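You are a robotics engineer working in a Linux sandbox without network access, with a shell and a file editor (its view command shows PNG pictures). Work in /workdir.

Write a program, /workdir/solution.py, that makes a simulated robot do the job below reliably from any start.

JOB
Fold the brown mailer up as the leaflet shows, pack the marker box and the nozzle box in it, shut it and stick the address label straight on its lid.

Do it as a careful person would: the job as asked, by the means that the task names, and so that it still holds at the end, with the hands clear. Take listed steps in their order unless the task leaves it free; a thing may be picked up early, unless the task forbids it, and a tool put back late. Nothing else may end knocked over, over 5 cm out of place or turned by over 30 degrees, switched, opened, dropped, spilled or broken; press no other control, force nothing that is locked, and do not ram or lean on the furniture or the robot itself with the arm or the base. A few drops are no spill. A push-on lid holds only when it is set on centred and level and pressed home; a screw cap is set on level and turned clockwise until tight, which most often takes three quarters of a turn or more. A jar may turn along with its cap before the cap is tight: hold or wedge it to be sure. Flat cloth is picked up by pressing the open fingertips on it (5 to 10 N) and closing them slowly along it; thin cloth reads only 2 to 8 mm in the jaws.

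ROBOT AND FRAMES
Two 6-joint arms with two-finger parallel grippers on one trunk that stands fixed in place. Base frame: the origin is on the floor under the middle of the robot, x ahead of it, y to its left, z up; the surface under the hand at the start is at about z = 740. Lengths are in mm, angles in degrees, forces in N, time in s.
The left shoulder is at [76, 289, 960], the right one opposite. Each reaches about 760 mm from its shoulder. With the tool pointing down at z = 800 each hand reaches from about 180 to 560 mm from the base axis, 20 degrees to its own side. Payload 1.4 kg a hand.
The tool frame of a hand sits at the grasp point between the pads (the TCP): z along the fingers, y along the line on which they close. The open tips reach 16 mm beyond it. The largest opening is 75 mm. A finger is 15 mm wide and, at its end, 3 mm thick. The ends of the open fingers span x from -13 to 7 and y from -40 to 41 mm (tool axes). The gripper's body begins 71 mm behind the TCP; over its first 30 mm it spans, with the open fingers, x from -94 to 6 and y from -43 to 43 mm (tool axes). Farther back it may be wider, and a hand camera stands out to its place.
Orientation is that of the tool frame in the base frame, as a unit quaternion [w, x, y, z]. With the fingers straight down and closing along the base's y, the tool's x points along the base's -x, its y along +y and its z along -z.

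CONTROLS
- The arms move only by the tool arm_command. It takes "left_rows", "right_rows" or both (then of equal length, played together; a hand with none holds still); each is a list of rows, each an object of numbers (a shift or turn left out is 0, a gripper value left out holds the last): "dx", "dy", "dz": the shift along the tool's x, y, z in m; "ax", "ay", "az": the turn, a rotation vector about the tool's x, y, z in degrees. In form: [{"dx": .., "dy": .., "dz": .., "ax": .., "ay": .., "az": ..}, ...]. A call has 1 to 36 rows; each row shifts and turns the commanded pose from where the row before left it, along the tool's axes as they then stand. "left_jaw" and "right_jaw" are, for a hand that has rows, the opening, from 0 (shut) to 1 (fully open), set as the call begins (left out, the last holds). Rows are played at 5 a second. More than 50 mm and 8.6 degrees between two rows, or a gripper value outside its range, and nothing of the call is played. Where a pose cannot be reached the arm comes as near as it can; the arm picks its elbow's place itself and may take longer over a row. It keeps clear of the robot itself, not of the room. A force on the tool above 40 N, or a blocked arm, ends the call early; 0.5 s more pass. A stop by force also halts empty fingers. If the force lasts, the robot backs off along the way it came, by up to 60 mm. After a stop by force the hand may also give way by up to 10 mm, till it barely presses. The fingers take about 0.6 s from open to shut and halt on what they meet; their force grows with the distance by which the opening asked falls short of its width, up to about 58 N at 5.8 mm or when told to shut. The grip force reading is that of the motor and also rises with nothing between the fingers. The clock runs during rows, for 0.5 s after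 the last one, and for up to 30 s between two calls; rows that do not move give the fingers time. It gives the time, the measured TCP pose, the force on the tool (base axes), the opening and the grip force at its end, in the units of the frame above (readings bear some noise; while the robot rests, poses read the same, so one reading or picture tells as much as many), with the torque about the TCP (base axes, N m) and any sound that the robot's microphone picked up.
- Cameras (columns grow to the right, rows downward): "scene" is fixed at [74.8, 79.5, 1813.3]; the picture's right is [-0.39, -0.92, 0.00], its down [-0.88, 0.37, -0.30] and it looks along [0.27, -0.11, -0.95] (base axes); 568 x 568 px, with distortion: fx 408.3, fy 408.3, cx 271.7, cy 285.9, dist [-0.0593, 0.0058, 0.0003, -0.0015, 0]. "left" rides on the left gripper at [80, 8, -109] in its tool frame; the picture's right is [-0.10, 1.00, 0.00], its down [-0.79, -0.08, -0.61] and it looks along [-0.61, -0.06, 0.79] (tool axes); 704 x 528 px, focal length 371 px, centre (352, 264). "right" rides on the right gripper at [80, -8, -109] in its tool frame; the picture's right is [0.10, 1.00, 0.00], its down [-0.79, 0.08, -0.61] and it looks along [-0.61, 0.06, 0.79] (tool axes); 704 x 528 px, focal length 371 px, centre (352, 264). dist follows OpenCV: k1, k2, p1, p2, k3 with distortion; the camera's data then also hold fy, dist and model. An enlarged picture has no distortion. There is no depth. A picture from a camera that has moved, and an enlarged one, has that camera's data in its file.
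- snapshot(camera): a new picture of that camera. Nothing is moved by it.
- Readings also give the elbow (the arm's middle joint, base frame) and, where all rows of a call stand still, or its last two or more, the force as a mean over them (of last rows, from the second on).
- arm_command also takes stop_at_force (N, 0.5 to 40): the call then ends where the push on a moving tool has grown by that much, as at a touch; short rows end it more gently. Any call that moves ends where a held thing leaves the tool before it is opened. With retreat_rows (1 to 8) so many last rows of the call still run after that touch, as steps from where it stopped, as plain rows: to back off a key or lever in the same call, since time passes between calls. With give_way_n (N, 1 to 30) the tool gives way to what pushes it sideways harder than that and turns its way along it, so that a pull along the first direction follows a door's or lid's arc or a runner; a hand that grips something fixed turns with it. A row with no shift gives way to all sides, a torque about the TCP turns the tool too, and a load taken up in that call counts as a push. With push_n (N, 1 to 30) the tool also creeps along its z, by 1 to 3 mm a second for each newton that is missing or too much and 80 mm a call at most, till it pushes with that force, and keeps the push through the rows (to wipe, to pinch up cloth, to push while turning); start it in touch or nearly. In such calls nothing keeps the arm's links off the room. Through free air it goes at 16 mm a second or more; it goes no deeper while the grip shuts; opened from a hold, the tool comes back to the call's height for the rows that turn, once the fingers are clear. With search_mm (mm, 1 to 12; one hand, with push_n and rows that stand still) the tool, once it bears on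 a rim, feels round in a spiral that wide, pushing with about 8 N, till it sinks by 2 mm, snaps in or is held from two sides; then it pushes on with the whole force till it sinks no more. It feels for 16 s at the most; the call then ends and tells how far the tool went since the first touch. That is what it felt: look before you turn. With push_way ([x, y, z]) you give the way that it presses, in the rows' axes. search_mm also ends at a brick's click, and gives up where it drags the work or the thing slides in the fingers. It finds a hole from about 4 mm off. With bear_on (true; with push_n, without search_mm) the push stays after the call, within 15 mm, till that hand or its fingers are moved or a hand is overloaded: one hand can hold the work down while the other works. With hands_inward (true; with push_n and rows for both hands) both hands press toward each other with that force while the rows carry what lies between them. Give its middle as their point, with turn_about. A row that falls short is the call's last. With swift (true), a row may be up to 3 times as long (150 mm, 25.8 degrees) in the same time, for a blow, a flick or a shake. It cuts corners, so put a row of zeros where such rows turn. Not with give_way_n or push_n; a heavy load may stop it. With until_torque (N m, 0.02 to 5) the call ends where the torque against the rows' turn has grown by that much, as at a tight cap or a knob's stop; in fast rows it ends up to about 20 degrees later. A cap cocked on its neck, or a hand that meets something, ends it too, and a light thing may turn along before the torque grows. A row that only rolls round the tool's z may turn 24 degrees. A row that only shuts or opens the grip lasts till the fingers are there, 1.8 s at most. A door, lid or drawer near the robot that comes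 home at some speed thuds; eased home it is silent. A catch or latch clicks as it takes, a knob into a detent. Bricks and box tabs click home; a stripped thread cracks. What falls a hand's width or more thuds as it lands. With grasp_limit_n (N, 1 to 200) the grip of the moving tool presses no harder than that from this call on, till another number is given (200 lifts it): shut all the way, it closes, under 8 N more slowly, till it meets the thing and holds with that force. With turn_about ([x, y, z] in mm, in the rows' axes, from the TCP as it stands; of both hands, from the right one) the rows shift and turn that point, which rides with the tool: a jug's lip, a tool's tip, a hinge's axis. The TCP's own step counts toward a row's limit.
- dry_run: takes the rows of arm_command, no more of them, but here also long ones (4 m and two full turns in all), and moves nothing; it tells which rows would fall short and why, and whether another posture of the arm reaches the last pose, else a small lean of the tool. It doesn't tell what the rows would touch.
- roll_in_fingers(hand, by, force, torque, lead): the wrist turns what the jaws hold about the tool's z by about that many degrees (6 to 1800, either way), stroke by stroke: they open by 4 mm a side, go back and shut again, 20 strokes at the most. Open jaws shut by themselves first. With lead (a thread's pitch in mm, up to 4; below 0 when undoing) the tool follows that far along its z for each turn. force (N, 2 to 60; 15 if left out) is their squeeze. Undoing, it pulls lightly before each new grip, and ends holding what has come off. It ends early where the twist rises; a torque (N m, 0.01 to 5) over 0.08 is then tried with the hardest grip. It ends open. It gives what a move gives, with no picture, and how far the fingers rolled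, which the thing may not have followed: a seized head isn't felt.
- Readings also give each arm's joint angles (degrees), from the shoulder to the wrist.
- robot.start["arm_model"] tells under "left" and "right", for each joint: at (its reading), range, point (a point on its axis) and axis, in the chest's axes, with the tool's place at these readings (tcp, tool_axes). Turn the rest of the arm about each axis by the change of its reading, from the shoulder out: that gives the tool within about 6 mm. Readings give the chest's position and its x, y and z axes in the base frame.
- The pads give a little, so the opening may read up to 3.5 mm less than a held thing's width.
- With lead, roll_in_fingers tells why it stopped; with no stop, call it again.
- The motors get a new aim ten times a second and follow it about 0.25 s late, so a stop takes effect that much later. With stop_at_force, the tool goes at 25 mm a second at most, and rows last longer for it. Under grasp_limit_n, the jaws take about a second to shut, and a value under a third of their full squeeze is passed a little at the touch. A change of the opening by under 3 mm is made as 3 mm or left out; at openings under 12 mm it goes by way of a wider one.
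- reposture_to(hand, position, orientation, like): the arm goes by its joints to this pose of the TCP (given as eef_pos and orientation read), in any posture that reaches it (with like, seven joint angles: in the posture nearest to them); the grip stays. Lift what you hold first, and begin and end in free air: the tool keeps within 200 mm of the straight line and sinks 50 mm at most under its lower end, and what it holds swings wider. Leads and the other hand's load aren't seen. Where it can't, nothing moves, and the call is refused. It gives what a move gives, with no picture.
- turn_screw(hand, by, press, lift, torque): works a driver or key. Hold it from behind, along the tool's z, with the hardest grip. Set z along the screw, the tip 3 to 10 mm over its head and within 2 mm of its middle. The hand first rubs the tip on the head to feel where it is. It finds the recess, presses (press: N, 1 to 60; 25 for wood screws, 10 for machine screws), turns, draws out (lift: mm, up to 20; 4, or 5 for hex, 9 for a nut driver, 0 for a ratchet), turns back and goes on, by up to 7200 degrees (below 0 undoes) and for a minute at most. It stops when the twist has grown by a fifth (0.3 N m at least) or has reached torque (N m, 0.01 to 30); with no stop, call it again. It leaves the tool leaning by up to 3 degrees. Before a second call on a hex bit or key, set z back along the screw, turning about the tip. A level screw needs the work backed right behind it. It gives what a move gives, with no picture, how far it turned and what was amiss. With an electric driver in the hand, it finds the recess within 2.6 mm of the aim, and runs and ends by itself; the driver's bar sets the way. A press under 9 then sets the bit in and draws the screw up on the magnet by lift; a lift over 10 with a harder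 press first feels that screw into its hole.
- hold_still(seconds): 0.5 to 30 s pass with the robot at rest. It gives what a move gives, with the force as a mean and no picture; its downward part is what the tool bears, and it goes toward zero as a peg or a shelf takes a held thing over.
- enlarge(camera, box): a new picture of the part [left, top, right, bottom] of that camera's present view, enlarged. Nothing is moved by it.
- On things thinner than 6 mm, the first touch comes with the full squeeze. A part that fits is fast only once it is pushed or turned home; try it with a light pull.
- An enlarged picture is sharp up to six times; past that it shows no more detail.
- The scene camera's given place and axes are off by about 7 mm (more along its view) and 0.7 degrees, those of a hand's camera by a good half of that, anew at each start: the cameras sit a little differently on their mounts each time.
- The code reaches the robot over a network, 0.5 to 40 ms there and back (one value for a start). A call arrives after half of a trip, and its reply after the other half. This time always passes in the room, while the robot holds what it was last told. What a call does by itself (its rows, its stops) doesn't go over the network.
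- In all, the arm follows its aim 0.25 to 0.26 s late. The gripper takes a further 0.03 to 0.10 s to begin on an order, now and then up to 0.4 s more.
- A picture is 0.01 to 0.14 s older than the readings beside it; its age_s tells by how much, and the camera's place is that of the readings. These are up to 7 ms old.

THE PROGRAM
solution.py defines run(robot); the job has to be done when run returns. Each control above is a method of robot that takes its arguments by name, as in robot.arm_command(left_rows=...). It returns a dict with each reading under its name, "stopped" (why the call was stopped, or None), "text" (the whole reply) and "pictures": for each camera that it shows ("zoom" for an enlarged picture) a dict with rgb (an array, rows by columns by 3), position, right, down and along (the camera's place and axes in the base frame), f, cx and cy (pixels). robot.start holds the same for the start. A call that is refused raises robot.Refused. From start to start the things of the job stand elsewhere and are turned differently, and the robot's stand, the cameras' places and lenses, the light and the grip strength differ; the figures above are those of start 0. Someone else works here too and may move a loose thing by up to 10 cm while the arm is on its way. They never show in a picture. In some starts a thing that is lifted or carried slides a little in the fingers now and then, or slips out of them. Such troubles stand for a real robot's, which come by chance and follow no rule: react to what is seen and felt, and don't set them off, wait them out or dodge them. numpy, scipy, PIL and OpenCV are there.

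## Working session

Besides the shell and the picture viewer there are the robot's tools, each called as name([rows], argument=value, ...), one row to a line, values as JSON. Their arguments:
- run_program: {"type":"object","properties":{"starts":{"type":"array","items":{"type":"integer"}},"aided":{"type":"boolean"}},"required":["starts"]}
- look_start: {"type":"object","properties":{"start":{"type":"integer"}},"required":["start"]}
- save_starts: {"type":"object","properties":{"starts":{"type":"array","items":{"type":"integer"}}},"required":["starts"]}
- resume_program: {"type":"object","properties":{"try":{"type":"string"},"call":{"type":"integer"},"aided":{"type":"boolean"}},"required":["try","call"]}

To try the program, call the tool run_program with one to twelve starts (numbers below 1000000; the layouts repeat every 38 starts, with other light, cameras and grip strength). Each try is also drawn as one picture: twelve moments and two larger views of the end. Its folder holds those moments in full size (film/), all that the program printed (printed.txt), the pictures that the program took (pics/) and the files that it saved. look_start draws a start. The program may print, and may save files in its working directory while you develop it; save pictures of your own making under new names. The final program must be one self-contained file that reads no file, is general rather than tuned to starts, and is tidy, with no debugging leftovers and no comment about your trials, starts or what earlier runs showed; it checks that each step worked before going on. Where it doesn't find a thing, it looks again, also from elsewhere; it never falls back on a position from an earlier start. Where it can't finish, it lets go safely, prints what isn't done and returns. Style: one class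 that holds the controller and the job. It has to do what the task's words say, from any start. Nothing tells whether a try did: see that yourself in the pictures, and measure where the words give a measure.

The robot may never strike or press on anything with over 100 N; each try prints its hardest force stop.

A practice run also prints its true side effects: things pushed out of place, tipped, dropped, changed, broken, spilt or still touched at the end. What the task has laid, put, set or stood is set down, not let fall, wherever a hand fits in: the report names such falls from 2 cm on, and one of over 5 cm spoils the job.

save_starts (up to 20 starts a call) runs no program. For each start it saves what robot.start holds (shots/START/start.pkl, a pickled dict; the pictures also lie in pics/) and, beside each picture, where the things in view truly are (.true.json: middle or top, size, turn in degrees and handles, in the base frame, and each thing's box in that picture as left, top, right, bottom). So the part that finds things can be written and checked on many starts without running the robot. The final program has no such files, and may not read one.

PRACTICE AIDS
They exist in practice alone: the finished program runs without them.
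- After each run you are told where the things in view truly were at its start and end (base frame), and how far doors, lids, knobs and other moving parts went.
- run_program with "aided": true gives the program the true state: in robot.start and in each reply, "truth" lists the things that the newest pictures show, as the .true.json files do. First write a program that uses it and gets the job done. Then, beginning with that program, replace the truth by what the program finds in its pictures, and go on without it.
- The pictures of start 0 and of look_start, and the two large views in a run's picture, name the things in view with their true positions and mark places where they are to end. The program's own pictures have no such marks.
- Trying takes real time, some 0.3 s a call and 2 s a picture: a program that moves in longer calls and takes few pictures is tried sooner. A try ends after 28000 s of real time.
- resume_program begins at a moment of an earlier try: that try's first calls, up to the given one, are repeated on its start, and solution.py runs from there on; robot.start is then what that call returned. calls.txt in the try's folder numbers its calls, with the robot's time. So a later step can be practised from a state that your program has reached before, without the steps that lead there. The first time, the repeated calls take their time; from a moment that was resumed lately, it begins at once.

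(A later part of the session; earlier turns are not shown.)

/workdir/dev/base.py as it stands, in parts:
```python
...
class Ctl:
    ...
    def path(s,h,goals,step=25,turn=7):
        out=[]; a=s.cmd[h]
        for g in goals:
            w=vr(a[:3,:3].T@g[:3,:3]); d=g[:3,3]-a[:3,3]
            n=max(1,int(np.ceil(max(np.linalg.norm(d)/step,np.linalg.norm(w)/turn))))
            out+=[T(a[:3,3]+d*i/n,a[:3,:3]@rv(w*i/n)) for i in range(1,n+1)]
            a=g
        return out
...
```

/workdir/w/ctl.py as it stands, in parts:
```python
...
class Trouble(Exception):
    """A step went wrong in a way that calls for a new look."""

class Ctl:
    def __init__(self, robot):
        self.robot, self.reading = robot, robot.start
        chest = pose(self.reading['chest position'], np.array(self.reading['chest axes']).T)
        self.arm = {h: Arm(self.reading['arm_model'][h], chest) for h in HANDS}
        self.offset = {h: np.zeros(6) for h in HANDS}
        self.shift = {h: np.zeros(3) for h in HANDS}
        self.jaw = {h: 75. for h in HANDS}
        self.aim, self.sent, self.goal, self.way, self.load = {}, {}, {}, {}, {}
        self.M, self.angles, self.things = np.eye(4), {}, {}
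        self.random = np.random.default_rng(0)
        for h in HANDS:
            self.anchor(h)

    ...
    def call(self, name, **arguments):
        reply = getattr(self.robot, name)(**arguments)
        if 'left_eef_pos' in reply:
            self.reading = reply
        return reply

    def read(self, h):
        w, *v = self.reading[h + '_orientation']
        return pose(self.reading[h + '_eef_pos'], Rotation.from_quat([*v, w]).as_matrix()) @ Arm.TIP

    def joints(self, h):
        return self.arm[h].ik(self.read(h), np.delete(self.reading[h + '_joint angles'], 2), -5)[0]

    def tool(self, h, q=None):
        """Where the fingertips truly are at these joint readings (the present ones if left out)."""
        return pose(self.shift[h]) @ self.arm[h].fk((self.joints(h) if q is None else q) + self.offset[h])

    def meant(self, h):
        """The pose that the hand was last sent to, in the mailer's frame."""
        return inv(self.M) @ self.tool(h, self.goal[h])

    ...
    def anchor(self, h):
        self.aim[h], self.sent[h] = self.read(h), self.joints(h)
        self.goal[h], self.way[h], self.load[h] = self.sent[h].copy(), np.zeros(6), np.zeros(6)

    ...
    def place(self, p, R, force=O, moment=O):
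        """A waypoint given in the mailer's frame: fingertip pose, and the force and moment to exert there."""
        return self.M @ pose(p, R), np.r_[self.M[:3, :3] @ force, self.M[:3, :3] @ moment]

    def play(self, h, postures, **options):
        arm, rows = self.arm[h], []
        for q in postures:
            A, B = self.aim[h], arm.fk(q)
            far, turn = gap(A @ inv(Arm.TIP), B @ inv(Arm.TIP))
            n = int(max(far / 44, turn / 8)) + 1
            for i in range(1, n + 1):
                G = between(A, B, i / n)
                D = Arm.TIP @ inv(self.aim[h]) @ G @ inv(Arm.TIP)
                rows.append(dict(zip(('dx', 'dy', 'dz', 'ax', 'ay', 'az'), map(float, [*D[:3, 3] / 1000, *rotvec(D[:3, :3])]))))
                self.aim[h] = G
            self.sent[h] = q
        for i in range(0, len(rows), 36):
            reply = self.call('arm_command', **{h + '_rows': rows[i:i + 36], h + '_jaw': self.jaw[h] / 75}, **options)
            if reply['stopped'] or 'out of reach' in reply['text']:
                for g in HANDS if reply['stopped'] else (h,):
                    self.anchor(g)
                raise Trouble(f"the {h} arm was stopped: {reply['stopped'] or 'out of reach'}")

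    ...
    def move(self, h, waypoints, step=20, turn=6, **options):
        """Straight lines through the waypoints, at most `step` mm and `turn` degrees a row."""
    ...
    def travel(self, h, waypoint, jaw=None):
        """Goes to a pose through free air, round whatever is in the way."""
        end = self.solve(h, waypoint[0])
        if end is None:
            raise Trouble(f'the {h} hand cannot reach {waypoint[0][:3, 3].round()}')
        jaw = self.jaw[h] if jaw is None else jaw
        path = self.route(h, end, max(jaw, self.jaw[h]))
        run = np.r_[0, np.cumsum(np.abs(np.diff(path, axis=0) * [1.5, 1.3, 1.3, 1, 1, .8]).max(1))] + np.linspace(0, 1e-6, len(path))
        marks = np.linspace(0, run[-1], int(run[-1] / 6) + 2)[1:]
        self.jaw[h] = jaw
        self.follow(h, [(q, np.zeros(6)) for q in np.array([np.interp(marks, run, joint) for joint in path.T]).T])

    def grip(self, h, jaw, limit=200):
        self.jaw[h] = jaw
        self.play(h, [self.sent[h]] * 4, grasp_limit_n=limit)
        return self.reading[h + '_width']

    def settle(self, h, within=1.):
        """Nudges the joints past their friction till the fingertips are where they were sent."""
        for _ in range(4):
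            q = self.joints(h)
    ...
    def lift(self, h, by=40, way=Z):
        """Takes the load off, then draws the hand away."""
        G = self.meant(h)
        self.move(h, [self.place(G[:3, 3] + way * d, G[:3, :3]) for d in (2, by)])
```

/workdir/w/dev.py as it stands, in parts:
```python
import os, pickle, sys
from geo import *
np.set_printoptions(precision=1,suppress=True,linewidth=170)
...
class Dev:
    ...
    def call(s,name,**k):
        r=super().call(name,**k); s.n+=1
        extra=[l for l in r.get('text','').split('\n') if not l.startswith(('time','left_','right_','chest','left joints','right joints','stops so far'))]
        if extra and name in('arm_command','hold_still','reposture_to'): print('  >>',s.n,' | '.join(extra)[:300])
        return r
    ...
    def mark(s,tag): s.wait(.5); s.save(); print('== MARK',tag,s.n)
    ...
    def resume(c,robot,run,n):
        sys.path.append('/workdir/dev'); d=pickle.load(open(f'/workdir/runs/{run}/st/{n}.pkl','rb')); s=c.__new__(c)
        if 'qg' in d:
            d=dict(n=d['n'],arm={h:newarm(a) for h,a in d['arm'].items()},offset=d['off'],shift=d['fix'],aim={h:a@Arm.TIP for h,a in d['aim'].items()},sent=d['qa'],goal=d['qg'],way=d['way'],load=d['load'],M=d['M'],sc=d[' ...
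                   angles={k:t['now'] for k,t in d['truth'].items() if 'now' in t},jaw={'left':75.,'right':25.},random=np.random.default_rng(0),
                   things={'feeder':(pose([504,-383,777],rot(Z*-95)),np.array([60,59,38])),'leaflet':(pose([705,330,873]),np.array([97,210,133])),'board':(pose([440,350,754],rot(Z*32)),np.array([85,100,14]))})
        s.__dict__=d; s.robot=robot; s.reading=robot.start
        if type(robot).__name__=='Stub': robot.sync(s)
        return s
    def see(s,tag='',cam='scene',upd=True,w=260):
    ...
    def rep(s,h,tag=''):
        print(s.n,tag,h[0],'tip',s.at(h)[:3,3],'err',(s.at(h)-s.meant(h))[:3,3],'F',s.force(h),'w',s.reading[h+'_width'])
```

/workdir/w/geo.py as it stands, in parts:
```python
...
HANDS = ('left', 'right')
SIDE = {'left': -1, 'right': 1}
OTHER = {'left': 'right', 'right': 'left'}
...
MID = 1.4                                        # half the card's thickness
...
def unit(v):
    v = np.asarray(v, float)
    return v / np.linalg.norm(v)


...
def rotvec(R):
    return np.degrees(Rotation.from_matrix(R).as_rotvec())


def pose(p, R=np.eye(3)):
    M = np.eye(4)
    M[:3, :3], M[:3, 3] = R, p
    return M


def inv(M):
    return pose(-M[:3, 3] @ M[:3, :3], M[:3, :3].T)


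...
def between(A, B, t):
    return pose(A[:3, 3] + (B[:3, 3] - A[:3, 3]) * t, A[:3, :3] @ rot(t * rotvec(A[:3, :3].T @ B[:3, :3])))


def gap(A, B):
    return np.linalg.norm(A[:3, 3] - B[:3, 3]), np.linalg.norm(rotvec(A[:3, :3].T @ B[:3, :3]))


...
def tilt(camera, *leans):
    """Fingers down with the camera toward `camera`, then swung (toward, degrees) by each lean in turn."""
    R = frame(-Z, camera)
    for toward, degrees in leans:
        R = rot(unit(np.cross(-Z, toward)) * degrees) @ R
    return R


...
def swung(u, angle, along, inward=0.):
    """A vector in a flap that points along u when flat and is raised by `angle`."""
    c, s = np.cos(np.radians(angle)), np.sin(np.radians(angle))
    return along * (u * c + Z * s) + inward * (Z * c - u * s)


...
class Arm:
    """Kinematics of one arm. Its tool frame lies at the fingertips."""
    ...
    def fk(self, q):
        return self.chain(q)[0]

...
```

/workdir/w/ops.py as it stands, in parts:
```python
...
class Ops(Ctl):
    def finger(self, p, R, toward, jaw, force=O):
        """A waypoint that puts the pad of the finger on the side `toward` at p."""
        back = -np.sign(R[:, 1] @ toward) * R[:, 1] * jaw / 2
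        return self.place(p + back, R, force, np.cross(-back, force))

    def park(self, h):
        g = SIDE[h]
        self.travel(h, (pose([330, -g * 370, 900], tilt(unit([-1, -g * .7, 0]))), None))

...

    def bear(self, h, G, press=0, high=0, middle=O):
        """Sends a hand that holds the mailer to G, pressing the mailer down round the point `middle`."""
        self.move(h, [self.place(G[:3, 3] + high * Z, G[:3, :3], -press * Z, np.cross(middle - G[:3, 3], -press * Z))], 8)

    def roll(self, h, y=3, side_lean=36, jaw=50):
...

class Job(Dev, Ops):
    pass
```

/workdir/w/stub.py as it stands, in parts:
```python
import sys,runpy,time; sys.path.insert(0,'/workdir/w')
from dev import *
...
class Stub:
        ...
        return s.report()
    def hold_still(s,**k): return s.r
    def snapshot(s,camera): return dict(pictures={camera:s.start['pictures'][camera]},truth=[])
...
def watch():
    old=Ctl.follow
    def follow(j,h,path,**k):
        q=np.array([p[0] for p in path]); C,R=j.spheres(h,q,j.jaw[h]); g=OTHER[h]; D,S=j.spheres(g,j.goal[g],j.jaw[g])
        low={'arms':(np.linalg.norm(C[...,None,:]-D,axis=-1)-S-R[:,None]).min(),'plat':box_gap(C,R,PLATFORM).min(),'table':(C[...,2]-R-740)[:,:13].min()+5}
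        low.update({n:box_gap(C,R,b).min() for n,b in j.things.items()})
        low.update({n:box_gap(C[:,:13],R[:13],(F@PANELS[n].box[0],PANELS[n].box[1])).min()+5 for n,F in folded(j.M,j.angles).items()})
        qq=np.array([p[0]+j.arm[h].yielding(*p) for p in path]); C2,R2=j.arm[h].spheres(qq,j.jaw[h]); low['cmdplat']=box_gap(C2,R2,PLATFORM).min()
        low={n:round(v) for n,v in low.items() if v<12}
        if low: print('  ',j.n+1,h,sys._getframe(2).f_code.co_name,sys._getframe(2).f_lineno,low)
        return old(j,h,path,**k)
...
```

resume_program(try="043_start35", call=371, aided=true)

```text
start 35: the program ran to its end; ended at 643 s after 20 calls; force stops 0; side effects: parcel right back ear is still touched; picture: runs/046_start35/film.png
truly, at the start (base frame, mm): brown mailer middle [408.0, -31.0, 741.0], turned -90.0 degrees; marker box middle [412.0, 330.0, 758.0], turned 32.0 degrees; brown mailer inside top [412.0, -31.0, 743.0], turned -90.0 degrees; nozzle box middle [483.0, 375.0, 758.0], turned 32.0 degrees; address label middle [463.0, -379.0, 815.0], turned -95.0 degrees; brown mailer right front ear middle [321.0, -147.0, 741.0], turned to -0.0 degrees (shut 90.0, open 0.0); brown mailer front wall middle [319.0, -32.0, 741.0], turned to 0.0 degrees (shut 90.0, open 0.0); brown mailer right outer wall middle [408.0, -157.0, 741.0], turned to -0.0 degrees (shut 90.0, open 0.0); brown mailer right wall top middle [409.0, -193.0, 741.0], turned to 0.0 degrees (shut 90.0, open 0.0); brown mailer right inner wall middle [409.0, -228.0, 741.0], turned to 0.0 degrees (shut 90.0, open 0.0); brown mailer left front ear middle [320.0, 83.0, 741.0], turned to -0.0 degrees (shut 90.0, open 0.0); brown mailer left wall top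 middle [407.0, 131.0, 741.0], turned to 0.0 degrees (shut 90.0, open 0.0); brown mailer left inner wall middle [407.0, 166.0, 741.0], turned to 0.0 degrees (shut 90.0, open 0.0); brown mailer left outer wall middle [407.0, 95.0, 741.0], turned to -0.0 degrees (shut 90.0, open 0.0); brown mailer right back ear middle [496.0, -146.0, 741.0], turned to 0.0 degrees (shut 90.0, open 0.0); brown mailer back wall middle [497.0, -31.0, 741.0], turned to -0.0 degrees (shut 90.0, open 0.0)
truly, at the end (base frame, mm): brown mailer middle [376.0, -38.0, 741.0], turned -84.0 degrees; marker box middle [412.0, 330.0, 758.0], turned 32.0 degrees; brown mailer inside top [380.0, -38.0, 743.0], turned -84.0 degrees; nozzle box middle [483.0, 375.0, 758.0], turned 32.0 degrees; address label middle [463.0, -379.0, 815.0], turned -95.0 degrees; brown mailer left outer wall middle [367.0, 55.0, 774.0], turned to 89.8 degrees (shut 90.0, open 0.0); brown mailer right back ear middle [416.0, -124.0, 772.0], turned to 91.4 degrees (shut 90.0, open 0.0); brown mailer left inner wall middle [368.0, 48.0, 776.0], turned to 105.6 degrees (shut 90.0, open 0.0); brown mailer left wall top middle [368.0, 51.0, 808.0], turned to 73.5 degrees (shut 90.0, open 0.0); brown mailer left front ear middle [332.0, 48.0, 776.0], turned to 89.5 degrees (shut 90.0, open 0.0); brown mailer right front ear middle [350.0, -133.0, 775.0], turned to 85.7 degrees (shut 90.0, open 0.0); brown mailer right outer wall middle [388.0, -164.0, 742.0], turned to 0.1 degrees (shut 90.0, open 0.0); brown mailer right wall top middle [392.0, -199.0, 742.0], turned to -0.6 degrees (shut 90.0, open 0.0); brown mailer right lid wing middle [442.0, -139.0, 862.0], turned to 0.3 degrees (shut 90.0, open 0.0); brown mailer back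 wall middle [432.0, -33.0, 774.0], turned to 90.4 degrees (shut 90.0, open 0.0); brown mailer left lid wing middle [421.0, 73.0, 862.0], turned to 0.1 degrees (shut 90.0, open 0.0)
truly, parts that move: brown mailer right front ear turns from 90 (shut) to 0 (open) degrees: -0 at the start, -0 to 85.7 on the way, 85.7 at the end; brown mailer front wall turns from 90 (shut) to 0 (open) degrees: 0 at the start, 0 to 83 on the way, 82.9 at the end; brown mailer right outer wall turns from 90 (shut) to 0 (open) degrees: -0 at the start, -0 to 0.1 on the way, 0.1 at the end; brown mailer right wall top turns from 90 (shut) to 0 (open) degrees: 0 at the start, -0.6 to 0 on the way, -0.6 at the end; brown mailer right inner wall turns from 90 (shut) to 0 (open) degrees: 0 at the start, 0 to 0 on the way, 0 at the end; brown mailer left front ear turns from 90 (shut) to 0 (open) degrees: -0 at the start, -0 to 89.9 on the way, 89.5 at the end; brown mailer left wall top turns from 90 (shut) to 0 (open) degrees: 0 at the start, 0 to 73.5 on the way, 73.5 at the end; brown mailer left inner wall turns from 90 (shut) to 0 (open) degrees: 0 at the start, 0 to 111.9 on the way, 105.6 at the end
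372   | M (array([ 1., -0.,  1.]), -84.0, 0)
373 open l tip [-89.3   5.   29. ] err [1.9 0.4 2.9] F [0.5 0.3 2.4] w 13.7
374  liw=102 lwt=71 | M (array([ 0., -0.,  1.]), -84.0, 0)
     [89.5, 71.4, 102.6] 0.4
375 touch l tip [-89.6  14.7  11.8] err [ 0.4 -2.3 -0.2] F [-1.  -2.3  5.8] w 14.3
376  liw=105 | M (array([-1.,  1.,  1.]), -85.0, 0)
     [89.6, 70.2, 105.1] 3.6
377 12 l tip [-91.1  13.1   6.7] err [-1.1 -3.9 -4.3] F [-0.  -1.4 11.1] w 14.1
378   | M (array([-1.,  1.,  1.]), -85.0, 0)
     [89.6, 70.3, 105.1] 2.5
379 20 l tip [-92.4  11.7   4.5] err [-2.4 -5.3 -6.5] F [ 1.2 -0.2 19.1] w 14.0
380   | M (array([-1.,  1.,  1.]), -85.0, 0)
     [89.6, 70.3, 105.2] 1.9
381 g7 l tip [-93.   11.7   4.4] err [-3.  -5.3 -6.6] F [ 0.4 -1.1 20.9] w 12.6
382  liw=107 | M (array([-1.,  1.,  1.]), -85.0, 0)
     [89.9, 69.5, 107.1] 5.9
383 g15 l tip [-93.5  11.5   4.6] err [-3.5 -5.5 -6.4] F [ 0.8  0.3 21.1] w 10.9
384  liw=108 | M (array([-1.,  1.,  1.]), -85.0, 0)
     [90.3, 69.0, 108.9] 11.8
385 g30 l tip [-95.5  10.9   3.9] err [-5.5 -6.1 -7.1] F [ 1.2 -0.2 18.6] w 8.7
386  lwt=71 | M (array([-1.,  1.,  1.]), -85.0, 0)
     [90.3, 71.1, 109.1] 31.3
387 28 l tip [-95.8  10.3   2.9] err [-5.8 -6.7 -5.1] F [ 0.7 -2.  21.6] w 8.7
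388   | M (array([-1.,  1.,  1.]), -85.0, 0)
     [90.3, 71.8, 108.4] 31.4
390 open l tip [-89.5  18.1  12.1] err [0.5 1.1 0.1] F [ 0.5 -0.6 -1.6] w 29.7
391  liw=105 lwt=73 | M (array([-1.,  1.,  1.]), -84.0, 0)
     [89.8, 73.5, 105.6] 0.1
```

```bash
cd /workdir
tail -5 runs/046*/calls.txt; ls runs/046*/st 2>/dev/null; cat > solution.py <<'E'
import sys; sys.path.insert(0,'/workdir/w')
from ops import *
def run(robot):
    s=Job.resume(robot,'043_start35',371); s.see()
    h='left'; u=-X; R=tilt(-Y,(Y,46))
    def show(t):
        s.rep(h,t); s.see(upd=False); print('    ',[s.angles['left '+n] for n in ('outer wall','wall top','inner wall')],s.reading['left_grip_force'],[k for k in s.reading if 'sound' in k])
    def way(z,f=0,y=30): return s.place(90*u+y*Y+z*Z,R,-f*Z,np.cross(R@[6,0,-87],-f*Z))
    s.grip(h,14); show('open')
    s.move(h,[way(26),way(16,3)],5); show('touch')
    s.move(h,[way(14,10)],5); show('10')
    s.move(h,[way(14,17)],5); show('17')
    s.grip(h,0,7); show('g7')
    s.grip(h,0,15); show('g15')
    s.grip(h,0,30); show('g30')
    s.grip(h,20); show('open')
    s.move(h,[way(18,0)],5); s.lift(h,70,-R[:,2]); s.mark('out')
    R=tilt(-Y,(Y,30)); s.jaw[h]=0
    s.move(h,[s.place(88*u+90*Z,R)]); s.move(h,[s.place(88*u+78*Z,R)],5); s.settle(h)
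    for f in (4,10,16,22):
        s.move(h,[s.place(88*u+72*Z,R,-f*Z)],5); show('top %d'%f)
    s.lift(h); show('free'); s.mark('end')
E
python w/stub.py 35 | grep -v '^     \['
```

```text
387 635.1 s arm_command
388 635.2 s enlarge
389 641.0 s arm_command
390 642.5 s arm_command
391 642.6 s enlarge
   375 left run 10 {'front wall': 10, 'left front ear': 8, 'left outer wall': 10, 'left wall top': 6, 'left inner wall': 7}
   377 left run 11 {'front wall': 11, 'left front ear': 6, 'left outer wall': 8, 'left wall top': 4, 'left inner wall': 5}
   379 left run 12 {'front wall': 11, 'left front ear': 6, 'left outer wall': 8, 'left wall top': 4, 'left inner wall': 5}
   389 left run 17 {'front wall': 10, 'left front ear': 6, 'left outer wall': 8, 'left wall top': 4, 'left inner wall': 5}
   390 left lift 191 {'plat': 11, 'front wall': 12, 'left front ear': 11, 'left wall top': 9, 'left inner wall': 11, 'cmdplat': 7}
== MARK out 391
   398 left run 21 {'cmdplat': 9}
   400 left run 21 {'cmdplat': -3}
   402 left lift 191 {'cmdplat': 4}
== MARK end 404
end 0.2s
```

```bash
cd /workdir; python - <<'E'
s=open('solution.py').read()
s=s.replace("""    R=tilt(-Y,(Y,30)); s.jaw[h]=0
    s.move(h,[s.place(88*u+90*Z,R)]); s.move""","""    R=tilt(-X,(Y,12))
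    s.travel(h,s.place(88*u+105*Z,R),0); s.move""").replace("s.lift(h,70,-R[:,2])","s.lift(h,75,unit([0,-.5,1]))")
open('solution.py','w').write(s)
E
python w/stub.py 35 | grep -v '^     \[' | tail -6
```

```text
   396 left run 21 {'arms': -20}
   398 left run 21 {'arms': -20}
   400 left run 21 {'arms': -20}
   402 left lift 191 {'arms': -20}
== MARK end 404
end 0.5s
```

```bash
cd /workdir; python - <<'E'
s=open('solution.py').read()
s=s.replace("s.mark('out')\n","s.mark('out')\n    s.grip('right',22); s.lift('right',70,unit([0,-.5,1])); s.park('right'); s.see()\n")
open('solution.py','w').write(s)
E
python w/stub.py 35 | grep -v '^     \[' | tail -6
```

```text
   389 left run 17 {'front wall': 10, 'left front ear': 6, 'left outer wall': 8, 'left wall top': 4, 'left inner wall': 5}
   390 left lift 191 {'front wall': 11, 'left front ear': 11, 'left wall top': 10, 'left inner wall': 11}
== MARK out 391
   393 right lift 191 {'front wall': 6, 'right front ear': 9}
== MARK end 408
end 0.5s
```

resume_program(try="043_start35", call=371, aided=true)

```text
start 35: the program crashed; ended at 626 s after 6 calls; force stops 0; side effects: parcel right back ear is still touched; parcel left side is still touched; parcel left inner is still touched; parcel left roll is still touched; picture: runs/047_start35/film.png
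truly, at the start (base frame, mm): brown mailer middle [408.0, -31.0, 741.0], turned -90.0 degrees; marker box middle [412.0, 330.0, 758.0], turned 32.0 degrees; brown mailer inside top [412.0, -31.0, 743.0], turned -90.0 degrees; nozzle box middle [483.0, 375.0, 758.0], turned 32.0 degrees; address label middle [463.0, -379.0, 815.0], turned -95.0 degrees; brown mailer right front ear middle [321.0, -147.0, 741.0], turned to -0.0 degrees (shut 90.0, open 0.0); brown mailer front wall middle [319.0, -32.0, 741.0], turned to 0.0 degrees (shut 90.0, open 0.0); brown mailer right outer wall middle [408.0, -157.0, 741.0], turned to -0.0 degrees (shut 90.0, open 0.0); brown mailer right wall top middle [409.0, -193.0, 741.0], turned to 0.0 degrees (shut 90.0, open 0.0); brown mailer right inner wall middle [409.0, -228.0, 741.0], turned to 0.0 degrees (shut 90.0, open 0.0); brown mailer left front ear middle [320.0, 83.0, 741.0], turned to -0.0 degrees (shut 90.0, open 0.0); brown mailer left wall top middle [407.0, 131.0, 741.0], turned to 0.0 degrees (shut 90.0, open 0.0); brown mailer left inner wall middle [407.0, 166.0, 741.0], turned to 0.0 degrees (shut 90.0, open 0.0); brown mailer left outer wall middle [407.0, 95.0, 741.0], turned to -0.0 degrees (shut 90.0, open 0.0); brown mailer right back ear middle [496.0, -146.0, 741.0], turned to 0.0 degrees (shut 90.0, open 0.0); brown mailer back wall middle [497.0, -31.0, 741.0], turned to -0.0 degrees (shut 90.0, open 0.0)
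truly, at the end (base frame, mm): brown mailer middle [382.0, -35.0, 742.0], turned -88.0 degrees; marker box middle [412.0, 330.0, 758.0], turned 32.0 degrees; brown mailer inside top [386.0, -35.0, 743.0], turned -88.0 degrees; nozzle box middle [483.0, 375.0, 758.0], turned 32.0 degrees; address label middle [463.0, -379.0, 815.0], turned -95.0 degrees; brown mailer left outer wall middle [378.0, 58.0, 775.0], turned to 89.6 degrees (shut 90.0, open 0.0); brown mailer left inner wall middle [378.0, 49.0, 777.0], turned to 105.0 degrees (shut 90.0, open 0.0); brown mailer right back ear middle [417.0, -124.0, 773.0], turned to 88.5 degrees (shut 90.0, open 0.0); brown mailer left wall top middle [378.0, 55.0, 808.0], turned to 70.3 degrees (shut 90.0, open 0.0); brown mailer left front ear middle [343.0, 54.0, 776.0], turned to 89.5 degrees (shut 90.0, open 0.0); brown mailer right outer wall middle [387.0, -161.0, 742.0], turned to 0.1 degrees (shut 90.0, open 0.0); brown mailer right front ear middle [350.0, -128.0, 776.0], turned to 85.7 degrees (shut 90.0, open 0.0); brown mailer right wall top middle [389.0, -197.0, 742.0], turned to -0.6 degrees (shut 90.0, open 0.0); brown mailer right lid wing middle [442.0, -139.0, 862.0], turned to 0.3 degrees (shut 90.0, open 0.0); brown mailer back wall middle [438.0, -33.0, 775.0], turned to 90.3 degrees (shut 90.0, open 0.0); brown mailer left lid wing middle [433.0, 73.0, 862.0], turned to 0.1 degrees (shut 90.0, open 0.0)
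truly, parts that move: brown mailer right front ear turns from 90 (shut) to 0 (open) degrees: -0 at the start, -0 to 85.7 on the way, 85.7 at the end; brown mailer front wall turns from 90 (shut) to 0 (open) degrees: 0 at the start, 0 to 0 on the way, 0 at the end; brown mailer right outer wall turns from 90 (shut) to 0 (open) degrees: -0 at the start, -0 to 0.1 on the way, 0.1 at the end; brown mailer right wall top turns from 90 (shut) to 0 (open) degrees: 0 at the start, -0.6 to 0 on the way, -0.6 at the end; brown mailer right inner wall turns from 90 (shut) to 0 (open) degrees: 0 at the start, 0 to 0 on the way, 0 at the end; brown mailer left front ear turns from 90 (shut) to 0 (open) degrees: -0 at the start, -0 to 89.6 on the way, 89.5 at the end; brown mailer left wall top turns from 90 (shut) to 0 (open) degrees: 0 at the start, 0 to 71.4 on the way, 70.3 at the end; brown mailer left inner wall turns from 90 (shut) to 0 (open) degrees: 0 at the start, 0 to 111.9 on the way, 105 at the end
372   | M (array([ 1., -0.,  1.]), -84.0, 0)
373 open l tip [-89.3   5.   29. ] err [1.9 0.4 2.9] F [0.5 0.3 2.4] w 13.7
374  liw=102 lwt=71 | M (array([ 0., -0.,  1.]), -84.0, 0)
     [89.5, 71.4, 102.6] 0.4 []
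375 touch l tip [-91.7  24.8  16.8] err [-1.7 -5.2  0.7] F [-1.1 -1.9  6.1] w 14.3
376  liw=104 rbe=88 | M (array([-3.,  6.,  1.]), -88.0, 0)
     [89.6, 70.3, 104.9] 3.7 []
  >> 377 stopped in row 8 (left hand): the held thing left the tool; the commanded pose is now the measured one
Traceback (most recent call last):
  File "solution.py", line 11, in run
    s.move(h,[way(14,10)],5); show('10')
    ~~~~~~^^^^^^^^^^^^^^^^^^
  File "/workdir/w/ctl.py", line 154, in move
    self.follow(h, path, **options)
    ~~~~~~~~~~~^^^^^^^^^^^^^^^^^^^^
  File "/workdir/w/ctl.py", line 138, in follow
    self.play(h, postures, **options)
    ~~~~~~~~~^^^^^^^^^^^^^^^^^^^^^^^^
  File "/workdir/w/ctl.py", line 127, in play
    raise Trouble(f"the {h} arm was stopped: {reply['stopped'] or 'out of reach'}")
ctl.Trouble: the left arm was stopped: stopped in row 8 (left hand): the held thing left the tool; the commanded pose is now the measured one
```

```bash
cd /workdir; python - <<'E'
s=open('/workdir/w/ctl.py').read()
a=s.index("    def play("); b=s.index("    def follow(")
s=s[:a]+'''    def rows(self, h, poses):
        """Rows that take the hand's aim through the poses, and for each row the pose that it heads for."""
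        rows, heads = [], []
        for k, B in enumerate(poses):
            A = self.aim[h]
            far, turn = gap(A @ inv(Arm.TIP), B @ inv(Arm.TIP))
            n = int(max(far / 44, turn / 8)) + 1
            if len(rows) + n > 36:
                break
            for i in range(1, n + 1):
                G = between(A, B, i / n)
                D = Arm.TIP @ inv(self.aim[h]) @ G @ inv(Arm.TIP)
                rows.append(dict(zip(('dx', 'dy', 'dz', 'ax', 'ay', 'az'), map(float, [*D[:3, 3] / 1000, *rotvec(D[:3, :3])]))))
                heads.append(k)
                self.aim[h] = G
        return rows, heads

    def play(self, h, postures, **options):
        """Sends the hand through the postures. A flap that parts from the fingers only interrupts it."""
        poses, g = list(self.arm[h].fk(np.array(postures))), OTHER[h]
        for _ in range(12):
            rows, heads = self.rows(h, poses)
            reply = self.call('arm_command', **{h + '_rows': rows, h + '_jaw': self.jaw[h] / 75}, **options)
            stopped = reply['stopped'] or ''
            if 'left the tool' in stopped:
                held = self.aim[g]
                for hand in HANDS:
                    self.aim[hand], self.adrift[hand] = self.read(hand), True
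                self.call('arm_command', **{g + '_rows': self.rows(g, [held])[0]})
                row = re.search(r'row (\\d+)', stopped)
                poses = poses[heads[min(int(row[1]), len(heads)) - 1] if row else 0:]
            elif stopped or 'out of reach' in reply['text']:
                break
            else:
                poses = poses[heads[-1] + 1:]
                if not poses:
                    self.sent[h] = postures[-1]
                    return
        for hand in HANDS if stopped else (h,):
            self.anchor(hand)
            self.adrift[hand] = True
        raise Trouble(f"the {h} arm was stopped: {stopped or 'out of reach'}")

'''+s[b:]
s=s.replace("from geo import *","import re\nfrom geo import *")
s=s.replace("        self.M, self.angles, self.things","        self.adrift = {h: False for h in HANDS}\n        self.M, self.angles, self.things")
open('/workdir/w/ctl.py','w').write(s)
s=open('/workdir/w/dev.py').read()
s=s.replace("s.__dict__=d;","d.setdefault('adrift',{h:False for h in HANDS}); s.__dict__=d;")
open('/workdir/w/dev.py','w').write(s)
s=open('solution.py').read()
s+='''    def probe(h):
        for p in ([400,-SIDE[h]*330,950],[330,-SIDE[h]*370,900]):
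            s.travel(h,(pose(p,tilt(unit([-1,-SIDE[h]*.7,0]))),None)); print('   ',h,np.round(s.joints(h)-s.goal[h],2).tolist(),s.tool(h)[:3,3]-s.tool(h,s.goal[h])[:3,3])
    for h in HANDS:
        probe(h)
        G=s.aim[h]@inv(Arm.TIP); r=s.call('reposture_to',hand=h,position=G[:3,3].tolist(),orientation=np.roll(Rotation.from_matrix(G[:3,:3]).as_quat(),1).tolist())
        probe(h)
'''
open('solution.py','w').write(s)
E
sed -i 's/    def hold_still(s,\*\*k): return s.r/    def hold_still(s,**k): return s.r\n    def reposture_to(s,**k): return s.r/' w/stub.py; python w/stub.py 35 | grep -v '^     \[' | tail -3
```

```text
    right [0.0, -0.0, -0.02, 0.02, 0.0, -0.0] [-0.  -0.   0.1]
    right [0.0, -0.01, -0.02, 0.02, 0.0, -0.0] [-0.   0.   0.1]
end 1.8s
```

resume_program(try="043_start35", call=371, aided=true)

```text
start 35: the program ran to its end; ended at 691 s after 51 calls; force stops 0; side effects: none; picture: runs/048_start35/film.png
truly, at the start (base frame, mm): brown mailer middle [408.0, -31.0, 741.0], turned -90.0 degrees; marker box middle [412.0, 330.0, 758.0], turned 32.0 degrees; brown mailer inside top [412.0, -31.0, 743.0], turned -90.0 degrees; nozzle box middle [483.0, 375.0, 758.0], turned 32.0 degrees; address label middle [463.0, -379.0, 815.0], turned -95.0 degrees; brown mailer right front ear middle [321.0, -147.0, 741.0], turned to -0.0 degrees (shut 90.0, open 0.0); brown mailer front wall middle [319.0, -32.0, 741.0], turned to 0.0 degrees (shut 90.0, open 0.0); brown mailer right outer wall middle [408.0, -157.0, 741.0], turned to -0.0 degrees (shut 90.0, open 0.0); brown mailer right wall top middle [409.0, -193.0, 741.0], turned to 0.0 degrees (shut 90.0, open 0.0); brown mailer right inner wall middle [409.0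, -228.0, 741.0], turned to 0.0 degrees (shut 90.0, open 0.0); brown mailer left front ear middle [320.0, 83.0, 741.0], turned to -0.0 degrees (shut 90.0, open 0.0); brown mailer left wall top middle [407.0, 131.0, 741.0], turned to 0.0 degrees (shut 90.0, open 0.0); brown mailer left inner wall middle [407.0, 166.0, 741.0], turned to 0.0 degrees (shut 90.0, open 0.0); brown mailer left outer wall middle [407.0, 95.0, 741.0], turned to -0.0 degrees (shut 90.0, open 0.0); brown mailer right back ear middle [496.0, -146.0, 741.0], turned to 0.0 degrees (shut 90.0, open 0.0); brown mailer back wall middle [497.0, -31.0, 741.0], turned to -0.0 degrees (shut 90.0, open 0.0)
truly, at the end (base frame, mm): brown mailer middle [381.0, -34.0, 741.0], turned -88.0 degrees; marker box middle [412.0, 330.0, 758.0], turned 32.0 degrees; brown mailer inside top [385.0, -34.0, 743.0], turned -88.0 degrees; nozzle box middle [483.0, 375.0, 758.0], turned 32.0 degrees; address label middle [463.0, -379.0, 815.0], turned -95.0 degrees; web order board middle [452.0, 344.0, 744.0], turned 32.0 degrees; label feeder middle [504.0, -382.0, 777.0], turned -95.0 degrees; brown mailer right inner wall middle [388.0, -231.0, 742.0], turned to 0.5 degrees (shut 90.0, open 0.0); brown mailer right wall top middle [387.0, -196.0, 742.0], turned to -0.6 degrees (shut 90.0, open 0.0); brown mailer right lid wing middle [441.0, -138.0, 862.0], turned to 0.2 degrees (shut 90.0, open 0.0); brown mailer right outer wall middle [386.0, -160.0, 742.0], turned to 0.2 degrees (shut 90.0, open 0.0); brown mailer right front ear middle [352.0, -127.0, 773.0], turned to 86.0 degrees (shut 90.0, open 0.0); brown mailer right back ear middle [416.0, -125.0, 773.0], turned to 86.0 degrees (shut 90.0, open 0.0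); brown mailer left lid wing middle [433.0, 74.0, 862.0], turned to 0.1 degrees (shut 90.0, open 0.0); brown mailer left wall top middle [378.0, 56.0, 807.0], turned to 89.9 degrees (shut 90.0, open 0.0); brown mailer left outer wall middle [378.0, 59.0, 774.0], turned to 89.6 degrees (shut 90.0, open 0.0)
truly, parts that move: brown mailer right front ear turns from 90 (shut) to 0 (open) degrees: -0 at the start, -0 to 86 on the way, 86 at the end; brown mailer front wall turns from 90 (shut) to 0 (open) degrees: 0 at the start, 0 to 88.1 on the way, 88.1 at the end; brown mailer right outer wall turns from 90 (shut) to 0 (open) degrees: -0 at the start, -0 to 0.4 on the way, 0.2 at the end; brown mailer right wall top turns from 90 (shut) to 0 (open) degrees: 0 at the start, -0.6 to 0 on the way, -0.6 at the end; brown mailer right inner wall turns from 90 (shut) to 0 (open) degrees: 0 at the start, 0 to 0.5 on the way, 0.5 at the end; brown mailer left front ear turns from 90 (shut) to 0 (open) degrees: -0 at the start, -0 to 90 on the way, 89.5 at the end; brown mailer left wall top turns from 90 (shut) to 0 (open) degrees: 0 at the start, 0 to 90.9 on the way, 89.9 at the end; brown mailer left inner wall turns from 90 (shut) to 0 (open) degrees: 0 at the start, 0 to 111.9 on the way, 89.5 at the end
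M (array([-3.,  6.,  1.]), -88.0, 0)
     [89.5, 70.6, 104.7] 5.5 []
377 10 l tip [-92.4  24.1  14.7] err [-2.4 -5.9  0.7] F [ 0.6 -3.6 15.5] w 14.2
378   | M (array([-3.,  6.,  1.]), -88.0, 0)
     [89.6, 70.4, 104.9] 3.3 []
379 17 l tip [-93.3  23.1  12.8] err [-3.3 -6.9 -1.2] F [-0.5 -1.8 21.6] w 14.2
380   | M (array([-3.,  6.,  1.]), -88.0, 0)
     [89.6, 70.5, 104.9] 2.8 []
381 g7 l tip [-93.3  23.2  12.9] err [-3.3 -6.8 -1.1] F [-1.  -2.6 22.9] w 13.4
382   | M (array([-3.,  6.,  1.]), -88.0, 0)
     [89.8, 69.8, 106.3] 4.7 []
383 g15 l tip [-93.3  23.3  12.9] err [-3.3 -6.7 -1.1] F [ 1.  -2.3 23.2] w 12.7
384   | M (array([-3.,  6.,  1.]), -88.0, 0)
     [90.1, 69.2, 107.0] 12.9 []
385 g30 l tip [-94.7  23.   13.1] err [-4.7 -7.  -0.9] F [-1.  -2.3 22.2] w 9.1
386  liw=109 | M (array([-3.,  6.,  1.]), -88.0, 0)
     [90.4, 70.7, 109.4] 26.2 []
  >> 387 heard: click, click
387 open l tip [-91.1  23.3  11.7] err [-1.1 -6.7 -2.3] F [ 1.8 -2.8 18.6] w 20.0
388  liw=95 lwt=83 | M (array([-3.,  6.,  1.]), -88.0, 0)
     [89.6, 83.8, 95.6] 0.0 []
== MARK out 391
395  fw=88 liw=91 lwt=88 rbe=86 | M (array([-3.,  6.,  1.]), -88.0, 0)
402 top 4 l tip [-91.2  -5.9  65.9] err [-3.2 -5.9 -6.1] F [-1.2 -1.3  3.2] w 0.0
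403   | M (array([-0.,  0.,  1.]), -88.0, 0)
     [89.6, 88.1, 91.3] 38.9 []
404 top 10 l tip [-91.   -6.8  64.7] err [-3.  -6.8 -7.3] F [ 0.7  0.5 10.1] w 0.0
405   | M (array([-0.,  0.,  2.]), -88.0, 0)
     [89.6, 88.1, 91.3] 38.8 []
406 top 16 l tip [-91.7  -7.6  63.5] err [-3.7 -7.6 -8.5] F [ 1.2  0.3 14.1] w 0.0
407   | M (array([-0.,  0.,  2.]), -88.0, 0)
     [89.6, 88.1, 91.3] 38.2 []
408 top 22 l tip [-92.2  -8.7  61.9] err [ -4.2  -8.7 -10.1] F [ 0.9  0.4 20.4] w 0.0
409  liw=89 lwt=90 | M (array([-0.,  0.,  2.]), -88.0, 0)
     [89.6, 90.9, 89.5] 38.4 []
410 free l tip [-87.9  -0.1 111.9] err [ 0.1 -0.1 -0.1] F [-2.8 -0.8 -1.3] w 0.0
411   | M (array([-1.,  0.,  1.]), -88.0, 0)
     [89.6, 89.9, 89.5] 38.3 []
== MARK end 412
    left [0.14, 0.36, -0.52, 0.04, -0.17, -0.37] [ 2.3 -1.1 -0.1]
    left [0.34, -0.3, 0.03, 0.1, 0.2, 0.07] [-0.  -1.   1.4]
    left [-0.0, 0.18, 0.03, -0.2, 0.13, 0.09] [ 0.7  0.4 -1.2]
    left [-0.01, 0.17, -0.12, 0.21, 0.14, 0.06] [-0.5  0.4 -0.1]
    right [0.02, -0.91, 1.3, -0.4, -0.15, 0.07] [-3.8  0.7 -0.2]
    right [-0.04, -0.9, 0.82, -0.05, -0.05, -0.47] [-3.2  0.2  0.9]
    right [-0.13, -0.06, 0.63, -0.44, -0.24, -0.19] [-0.8 -0.1 -2.4]
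    right [0.01, 0.29, -0.54, 0.36, -0.31, 0.06] [1.2 0.9 0.7]
```

```bash
cd /workdir
python - <<'E'
s=open('/workdir/w/ops.py').read()
a=s.index("    def bear("); b=s.index("class Job")
s=s[:a]+'''    def bear(self, h, G, press=0, high=0):
        """Sends a hand that holds the mailer to G, raised by `high` or pressing the mailer down."""
        self.move(h, [self.place(G[:3, 3] + high * Z, G[:3, :3], -press * Z)], 8)

    def roll(self, h, high, jaw=50):
        """Raises a side wall, rolls it over the ears and presses its tabs home, while the other hand holds the mailer."""
        g = OTHER[h]
        u, held = SIDE[h] * X, self.meant(g)
        hinge = 93.2 * u + MID * Z

        def way(p, lean, force=O, jaw=jaw, side=38, y=6):
            return self.finger(p + y * Y, tilt(-Y, (Y, side), (-u, lean)), -u, jaw, force)

        def rising(a, force=1.5, off=O, jaw=jaw):
            lean = np.interp(a, (10, 60), (30, 20))
            p = hinge + swung(u, a, 135) + swung(u, max(a, 85 - lean), -np.interp(a, (20, 90), (17, 28)), -4)
            return way(p + off, lean, swung(u, a, 0, force), jaw, np.interp(a, (10, 70), (8, 38)), np.interp(a, (15, 60), (20, 6)))

        def astride(z, press=0):
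            R = tilt(-Y, (Y, 46))
            return self.place(90 * u + 28 * Y + z * Z, R, -press * Z, np.cross(R @ [6, 0, -87], -press * Z))

        self.travel(h, rising(9, 0, 20 * u + 35 * Z, 0), 0)
        self.bear(g, held, high=high)
        self.move(h, [rising(9, 0, 15 * u, 0)], 8)
        self.settle(h, 1.5)
        self.move(h, [rising(9, 0, jaw=0), rising(18, 1, jaw=0)], 6)
        self.rep(h, 'under'); self.see('under', upd=False)
        self.bear(g, held, 8)
        self.rep(g, 'bear'); self.see('bear')
        self.move(h, [rising(a, jaw=0) for a in np.linspace(24, 60, 6)], 8)
        for width in np.linspace(14, jaw, 3):
            self.jaw[h] = width
            self.move(h, [rising(60, jaw=width)] * 2, 8)
        self.move(h, [rising(a) for a in (70, 80, 90)], 8)
        self.rep(h, 'up'); self.see('up', upd=False)
        top = hinge + 65 * Z - 3 * u
        self.move(h, [way(top + swung(u, a, 42, -4), 20, swung(u, a, 0, 3)) for a in (105, 130, 155, 180)] +
                  [way(hinge - 45 * u + z * Z, lean, -3 * Z, side=side, y=y) for z, lean, side, y in ((50, 12, 40, 10), (36, 6, 43, 16), (26, 3, 46, 22))], 8)
        self.rep(h, 'down'); self.see('down', upd=False)
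        self.jaw[h] = 13
        self.move(h, [astride(26)] * 2, 4, grasp_limit_n=200)
        self.rep(h, 'shut'); self.see('shut', upd=False)
        for press in (14, 18, 22):
            self.move(h, [astride(16, 3), astride(14, press)], 5)
            self.heard = ''
            self.grip(h, 0, 35)
            self.grip(h, 17)
            self.rep(h, 'press'); self.see('press', upd=False)
            if 'click' in self.heard:
                break
        self.move(h, [astride(20)], 8)


'''+s[b:]
open('/workdir/w/ops.py','w').write(s)
s=open('/workdir/w/ctl.py').read()
s=s.replace("""            self.reading = reply
""","""            self.reading = reply
            self.heard += ' '.join(re.findall(r'heard: (.*)', reply['text']))
""").replace("class Ctl:\n","class Ctl:\n    heard = ''\n\n")
s=s.replace("""joint in path.T]).T])
""","""joint in path.T]).T])
        if self.adrift[h]:
            self.realign(h)

    def realign(self, h):
        \"\"\"After a stop the robot's aim is not quite known: names it outright.\"\"\"
        G = self.aim[h] @ inv(Arm.TIP)
        self.call('reposture_to', hand=h, position=G[:3, 3].tolist(), orientation=np.roll(Rotation.from_matrix(G[:3, :3]).as_quat(), 1).tolist())
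        self.adrift[h] = False
""")
open('/workdir/w/ctl.py','w').write(s)
E
cat > solution.py <<'E'
import sys; sys.path.insert(0,'/workdir/w')
from ops import *
def run(robot):
    s=Job.resume(robot,'040_start35',327); s.see()
    s.roll('left',36); s.angles.update({'left outer wall':90,'left wall top':90,'left inner wall':90}); s.grip('left',0); s.mark('left rolled')
    s.grip('right',22); s.lift('right',70,unit([0,-.5,1])); s.see()
    s.roll('right',28); s.angles.update({'right outer wall':90,'right wall top':90,'right inner wall':90}); s.mark('right rolled')
    s.grip('left',22)
    for h in HANDS: s.lift(h,75,unit([0,-.5,1])); s.park(h)
    s.see(); s.mark('tray')
E
python w/stub.py 35 | cut -c1-150 | grep -v "ear'"
```

```text
   331 left roll 138 {'board': 1}
   332 left roll 140 {'board': 4}
   334 right bear 116 {'front wall': 12}
== MARK left rolled 361
   365 right roll 136 {'feeder': 10}
   367 right roll 138 {'feeder': -13}
   368 right roll 140 {'feeder': -13}
== MARK right rolled 396
== MARK tray 403
end 1.3s
```

```bash
cd /workdir; python - <<'E'
s=open('/workdir/w/ops.py').read()
s=s.replace('''    def roll(self''','''    def carry(self, h, M):
        """Sets the mailer, which the hand holds, down at M."""
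        held = self.meant(h)
        self.bear(h, held, high=8)
        self.M = M
        self.bear(h, held, high=8)
        self.bear(h, held, 2)

    def roll(self''')
open('/workdir/w/ops.py','w').write(s)
s=open('solution.py').read()
s=s.replace("s.see()\n    s.roll('right'","s.see()\n    s.carry('left',pose([390,10,740],rot(Z*-90))); s.see()\n    s.roll('right'")
open('solution.py','w').write(s)
E
python w/stub.py 35 | cut -c1-150 | grep -v "ear'"
```

```text
   331 left roll 146 {'board': 1}
   332 left roll 148 {'board': 4}
   334 right bear 116 {'front wall': 12}
== MARK left rolled 361
   371 right roll 146 {'feeder': 0}
   372 right roll 148 {'feeder': 5}
== MARK right rolled 400
== MARK tray 407
end 1.7s
```

resume_program(try="040_start35", call=327, aided=true)

```text
start 35: the program ran to its end; ended at 677 s after 68 calls; force stops 0; side effects: none; picture: runs/049_start35/film.png
truly, at the start (base frame, mm): brown mailer middle [408.0, -31.0, 741.0], turned -90.0 degrees; marker box middle [412.0, 330.0, 758.0], turned 32.0 degrees; brown mailer inside top [412.0, -31.0, 743.0], turned -90.0 degrees; nozzle box middle [483.0, 375.0, 758.0], turned 32.0 degrees; address label middle [463.0, -379.0, 815.0], turned -95.0 degrees; brown mailer right front ear middle [321.0, -147.0, 741.0], turned to -0.0 degrees (shut 90.0, open 0.0); brown mailer front wall middle [319.0, -32.0, 741.0], turned to 0.0 degrees (shut 90.0, open 0.0); brown mailer right outer wall middle [408.0, -157.0, 741.0], turned to -0.0 degrees (shut 90.0, open 0.0); brown mailer right wall top middle [409.0, -193.0, 741.0], turned to 0.0 degrees (shut 90.0, open 0.0); brown mailer right inner wall middle [409.0, -228.0, 741.0], turned to 0.0 degrees (shut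 90.0, open 0.0); brown mailer left front ear middle [320.0, 83.0, 741.0], turned to -0.0 degrees (shut 90.0, open 0.0); brown mailer left wall top middle [407.0, 131.0, 741.0], turned to 0.0 degrees (shut 90.0, open 0.0); brown mailer left inner wall middle [407.0, 166.0, 741.0], turned to 0.0 degrees (shut 90.0, open 0.0); brown mailer left outer wall middle [407.0, 95.0, 741.0], turned to -0.0 degrees (shut 90.0, open 0.0); brown mailer right back ear middle [496.0, -146.0, 741.0], turned to 0.0 degrees (shut 90.0, open 0.0); brown mailer back wall middle [497.0, -31.0, 741.0], turned to -0.0 degrees (shut 90.0, open 0.0)
truly, at the end (base frame, mm): brown mailer middle [386.0, 17.0, 741.0], turned -89.0 degrees; marker box middle [412.0, 330.0, 758.0], turned 32.0 degrees; brown mailer inside top [390.0, 17.0, 743.0], turned -89.0 degrees; nozzle box middle [483.0, 375.0, 758.0], turned 32.0 degrees; address label middle [463.0, -379.0, 815.0], turned -95.0 degrees; web order board middle [452.0, 344.0, 744.0], turned 32.0 degrees; label feeder middle [504.0, -382.0, 777.0], turned -95.0 degrees; brown mailer left lid wing middle [443.0, 124.0, 862.0], turned to 0.1 degrees (shut 90.0, open 0.0); brown mailer left wall top middle [385.0, 107.0, 807.0], turned to 85.7 degrees (shut 90.0, open 0.0); brown mailer left front ear middle [353.0, 107.0, 773.0], turned to 89.5 degrees (shut 90.0, open 0.0); brown mailer left outer wall middle [385.0, 111.0, 774.0], turned to 89.6 degrees (shut 90.0, open 0.0); brown mailer left inner wall middle [385.0, 103.0, 775.0], turned to 93.7 degrees (shut 90.0, open 0.0); brown mailer left back ear middle [417.0, 107.0, 773.0], turned to 89.5 degrees (shut 90.0, open 0.0); brown mailer right lid wing middle [445.0, -88.0, 862.0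], turned to 0.2 degrees (shut 90.0, open 0.0); brown mailer right wall top middle [387.0, -73.0, 807.0], turned to 88.6 degrees (shut 90.0, open 0.0); brown mailer right front ear middle [355.0, -73.0, 773.0], turned to 89.5 degrees (shut 90.0, open 0.0)
truly, parts that move: brown mailer right front ear turns from 90 (shut) to 0 (open) degrees: -0 at the start, -0 to 89.8 on the way, 89.5 at the end; brown mailer front wall turns from 90 (shut) to 0 (open) degrees: 0 at the start, 0 to 89.1 on the way, 89.1 at the end; brown mailer right outer wall turns from 90 (shut) to 0 (open) degrees: -0 at the start, -0 to 90.2 on the way, 89.6 at the end; brown mailer right wall top turns from 90 (shut) to 0 (open) degrees: 0 at the start, -0.6 to 98 on the way, 88.6 at the end; brown mailer right inner wall turns from 90 (shut) to 0 (open) degrees: 0 at the start, 0 to 105.2 on the way, 90.8 at the end; brown mailer left front ear turns from 90 (shut) to 0 (open) degrees: -0 at the start, -0 to 90 on the way, 89.5 at the end; brown mailer left wall top turns from 90 (shut) to 0 (open) degrees: 0 at the start, 0 to 85.7 on the way, 85.7 at the end; brown mailer left inner wall turns from 90 (shut) to 0 (open) degrees: 0 at the start, -1.4 to 109.8 on the way, 93.7 at the end
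328   | M (array([ 0., -2.,  1.]), -91.0, 0)
334 under l tip [-218.4   17.4   25.9] err [-2.8 -1.7 -0.8] F [-1.8  2.9 -0.6] w 0.0
335 under bw=71 liw=3 low=4 lwt=12 | M (array([ 4.,  5., 21.]), -90.0, 19)
336 bear r tip [93.7 28.5 26. ] err [ 2.9 -9.5 -1.4] F [ 1.6 -4.  12.9] w 2.1
337 bear bw=89 liw=5 low=7 lwt=15 | M (array([ 3., -4.,  2.]), -91.0, 0)
342 up l tip [-115.8   10.   102.1] err [4.9 4.  2.3] F [-2.8 -1.5 -0.1] w 49.8
343 up lbe=88 lfe=87 low=82 lwt=18 rbe=88 | M (array([ 3., -4.,  1.]), -87.0, 0)
344 down l tip [-74.3  13.1  16.3] err [-1.1 -8.9 -9.8] F [-1.1 -0.9  1.8] w 49.9
345 down lfe=89 liw=70 low=90 lwt=77 | M (array([ 3., -4.,  1.]), -87.0, 0)
346 shut l tip [-88.8  24.   20.4] err [ 1.2 -4.  -5.6] F [ 0.3 -0.5 -3. ] w 13.1
347 shut liw=107 lwt=69 rbe=86 | M (array([1., 0., 1.]), -89.0, 0)
  >> 350 heard: click, click
350 press l tip [-89.1  22.7  12.2] err [ 0.9 -5.3 -1.8] F [ 0.3 -2.8 18.1] w 16.9
351 press liw=98 lwt=81 | M (array([1., 0., 1.]), -89.0, 0)
== MARK left rolled 354
357  liw=98 lwt=81 | M (array([1., 1., 2.]), -90.0, 0)
361   | M (array([ 0., -4.,  1.]), -91.0, 0)
369 under r tip [218.7  17.5  29.7] err [ 3.1 -1.6  3. ] F [ 1.9  2.8 -1.6] w 0.0
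370 under fw=88 riw=4 row=8 rwt=5 | M (array([-7., -1., 23.]), -90.0, 2)
371 bear l tip [-99.2  26.3  16. ] err [-8.2 -4.7 -4. ] F [-2.5 -4.5 13.1] w 8.7
372 bear  | M (array([-10.,  -2.,   2.]), -92.0, 0)
377 up r tip [115.5   8.  105.7] err [-5.2  2.   5.8] F [ 2.6 -1.5  1.1] w 49.8
378 up rfe=87 riw=9 row=73 rwt=35 | M (array([0., 0., 1.]), -92.0, 0)
379 down r tip [74.7 10.9 20. ] err [  1.6 -11.1  -6.1] F [ 0.7 -0.5  3. ] w 49.9
380 down rbe=89 riw=46 row=88 rwt=98 | M (array([0., 0., 1.]), -92.0, 0)
381 shut r tip [88.  18.5 23. ] err [-2.  -9.5 -3. ] F [-1.  -0.5 -2.3] w 14.0
382 shut riw=102 rwt=71 | M (array([1., 3., 2.]), -90.0, 0)
  >> 385 heard: click, click
385 press r tip [88.3 18.1 11.9] err [-1.7 -9.9 -2.1] F [-0.9 -2.2 16.2] w 16.5
386 press riw=91 rwt=88 | M (array([1., 3., 1.]), -90.0, 0)
== MARK right rolled 388
394  liw=93 lwt=85 | M (array([3., 2., 1.]), -89.0, 0)
== MARK tray 395
```

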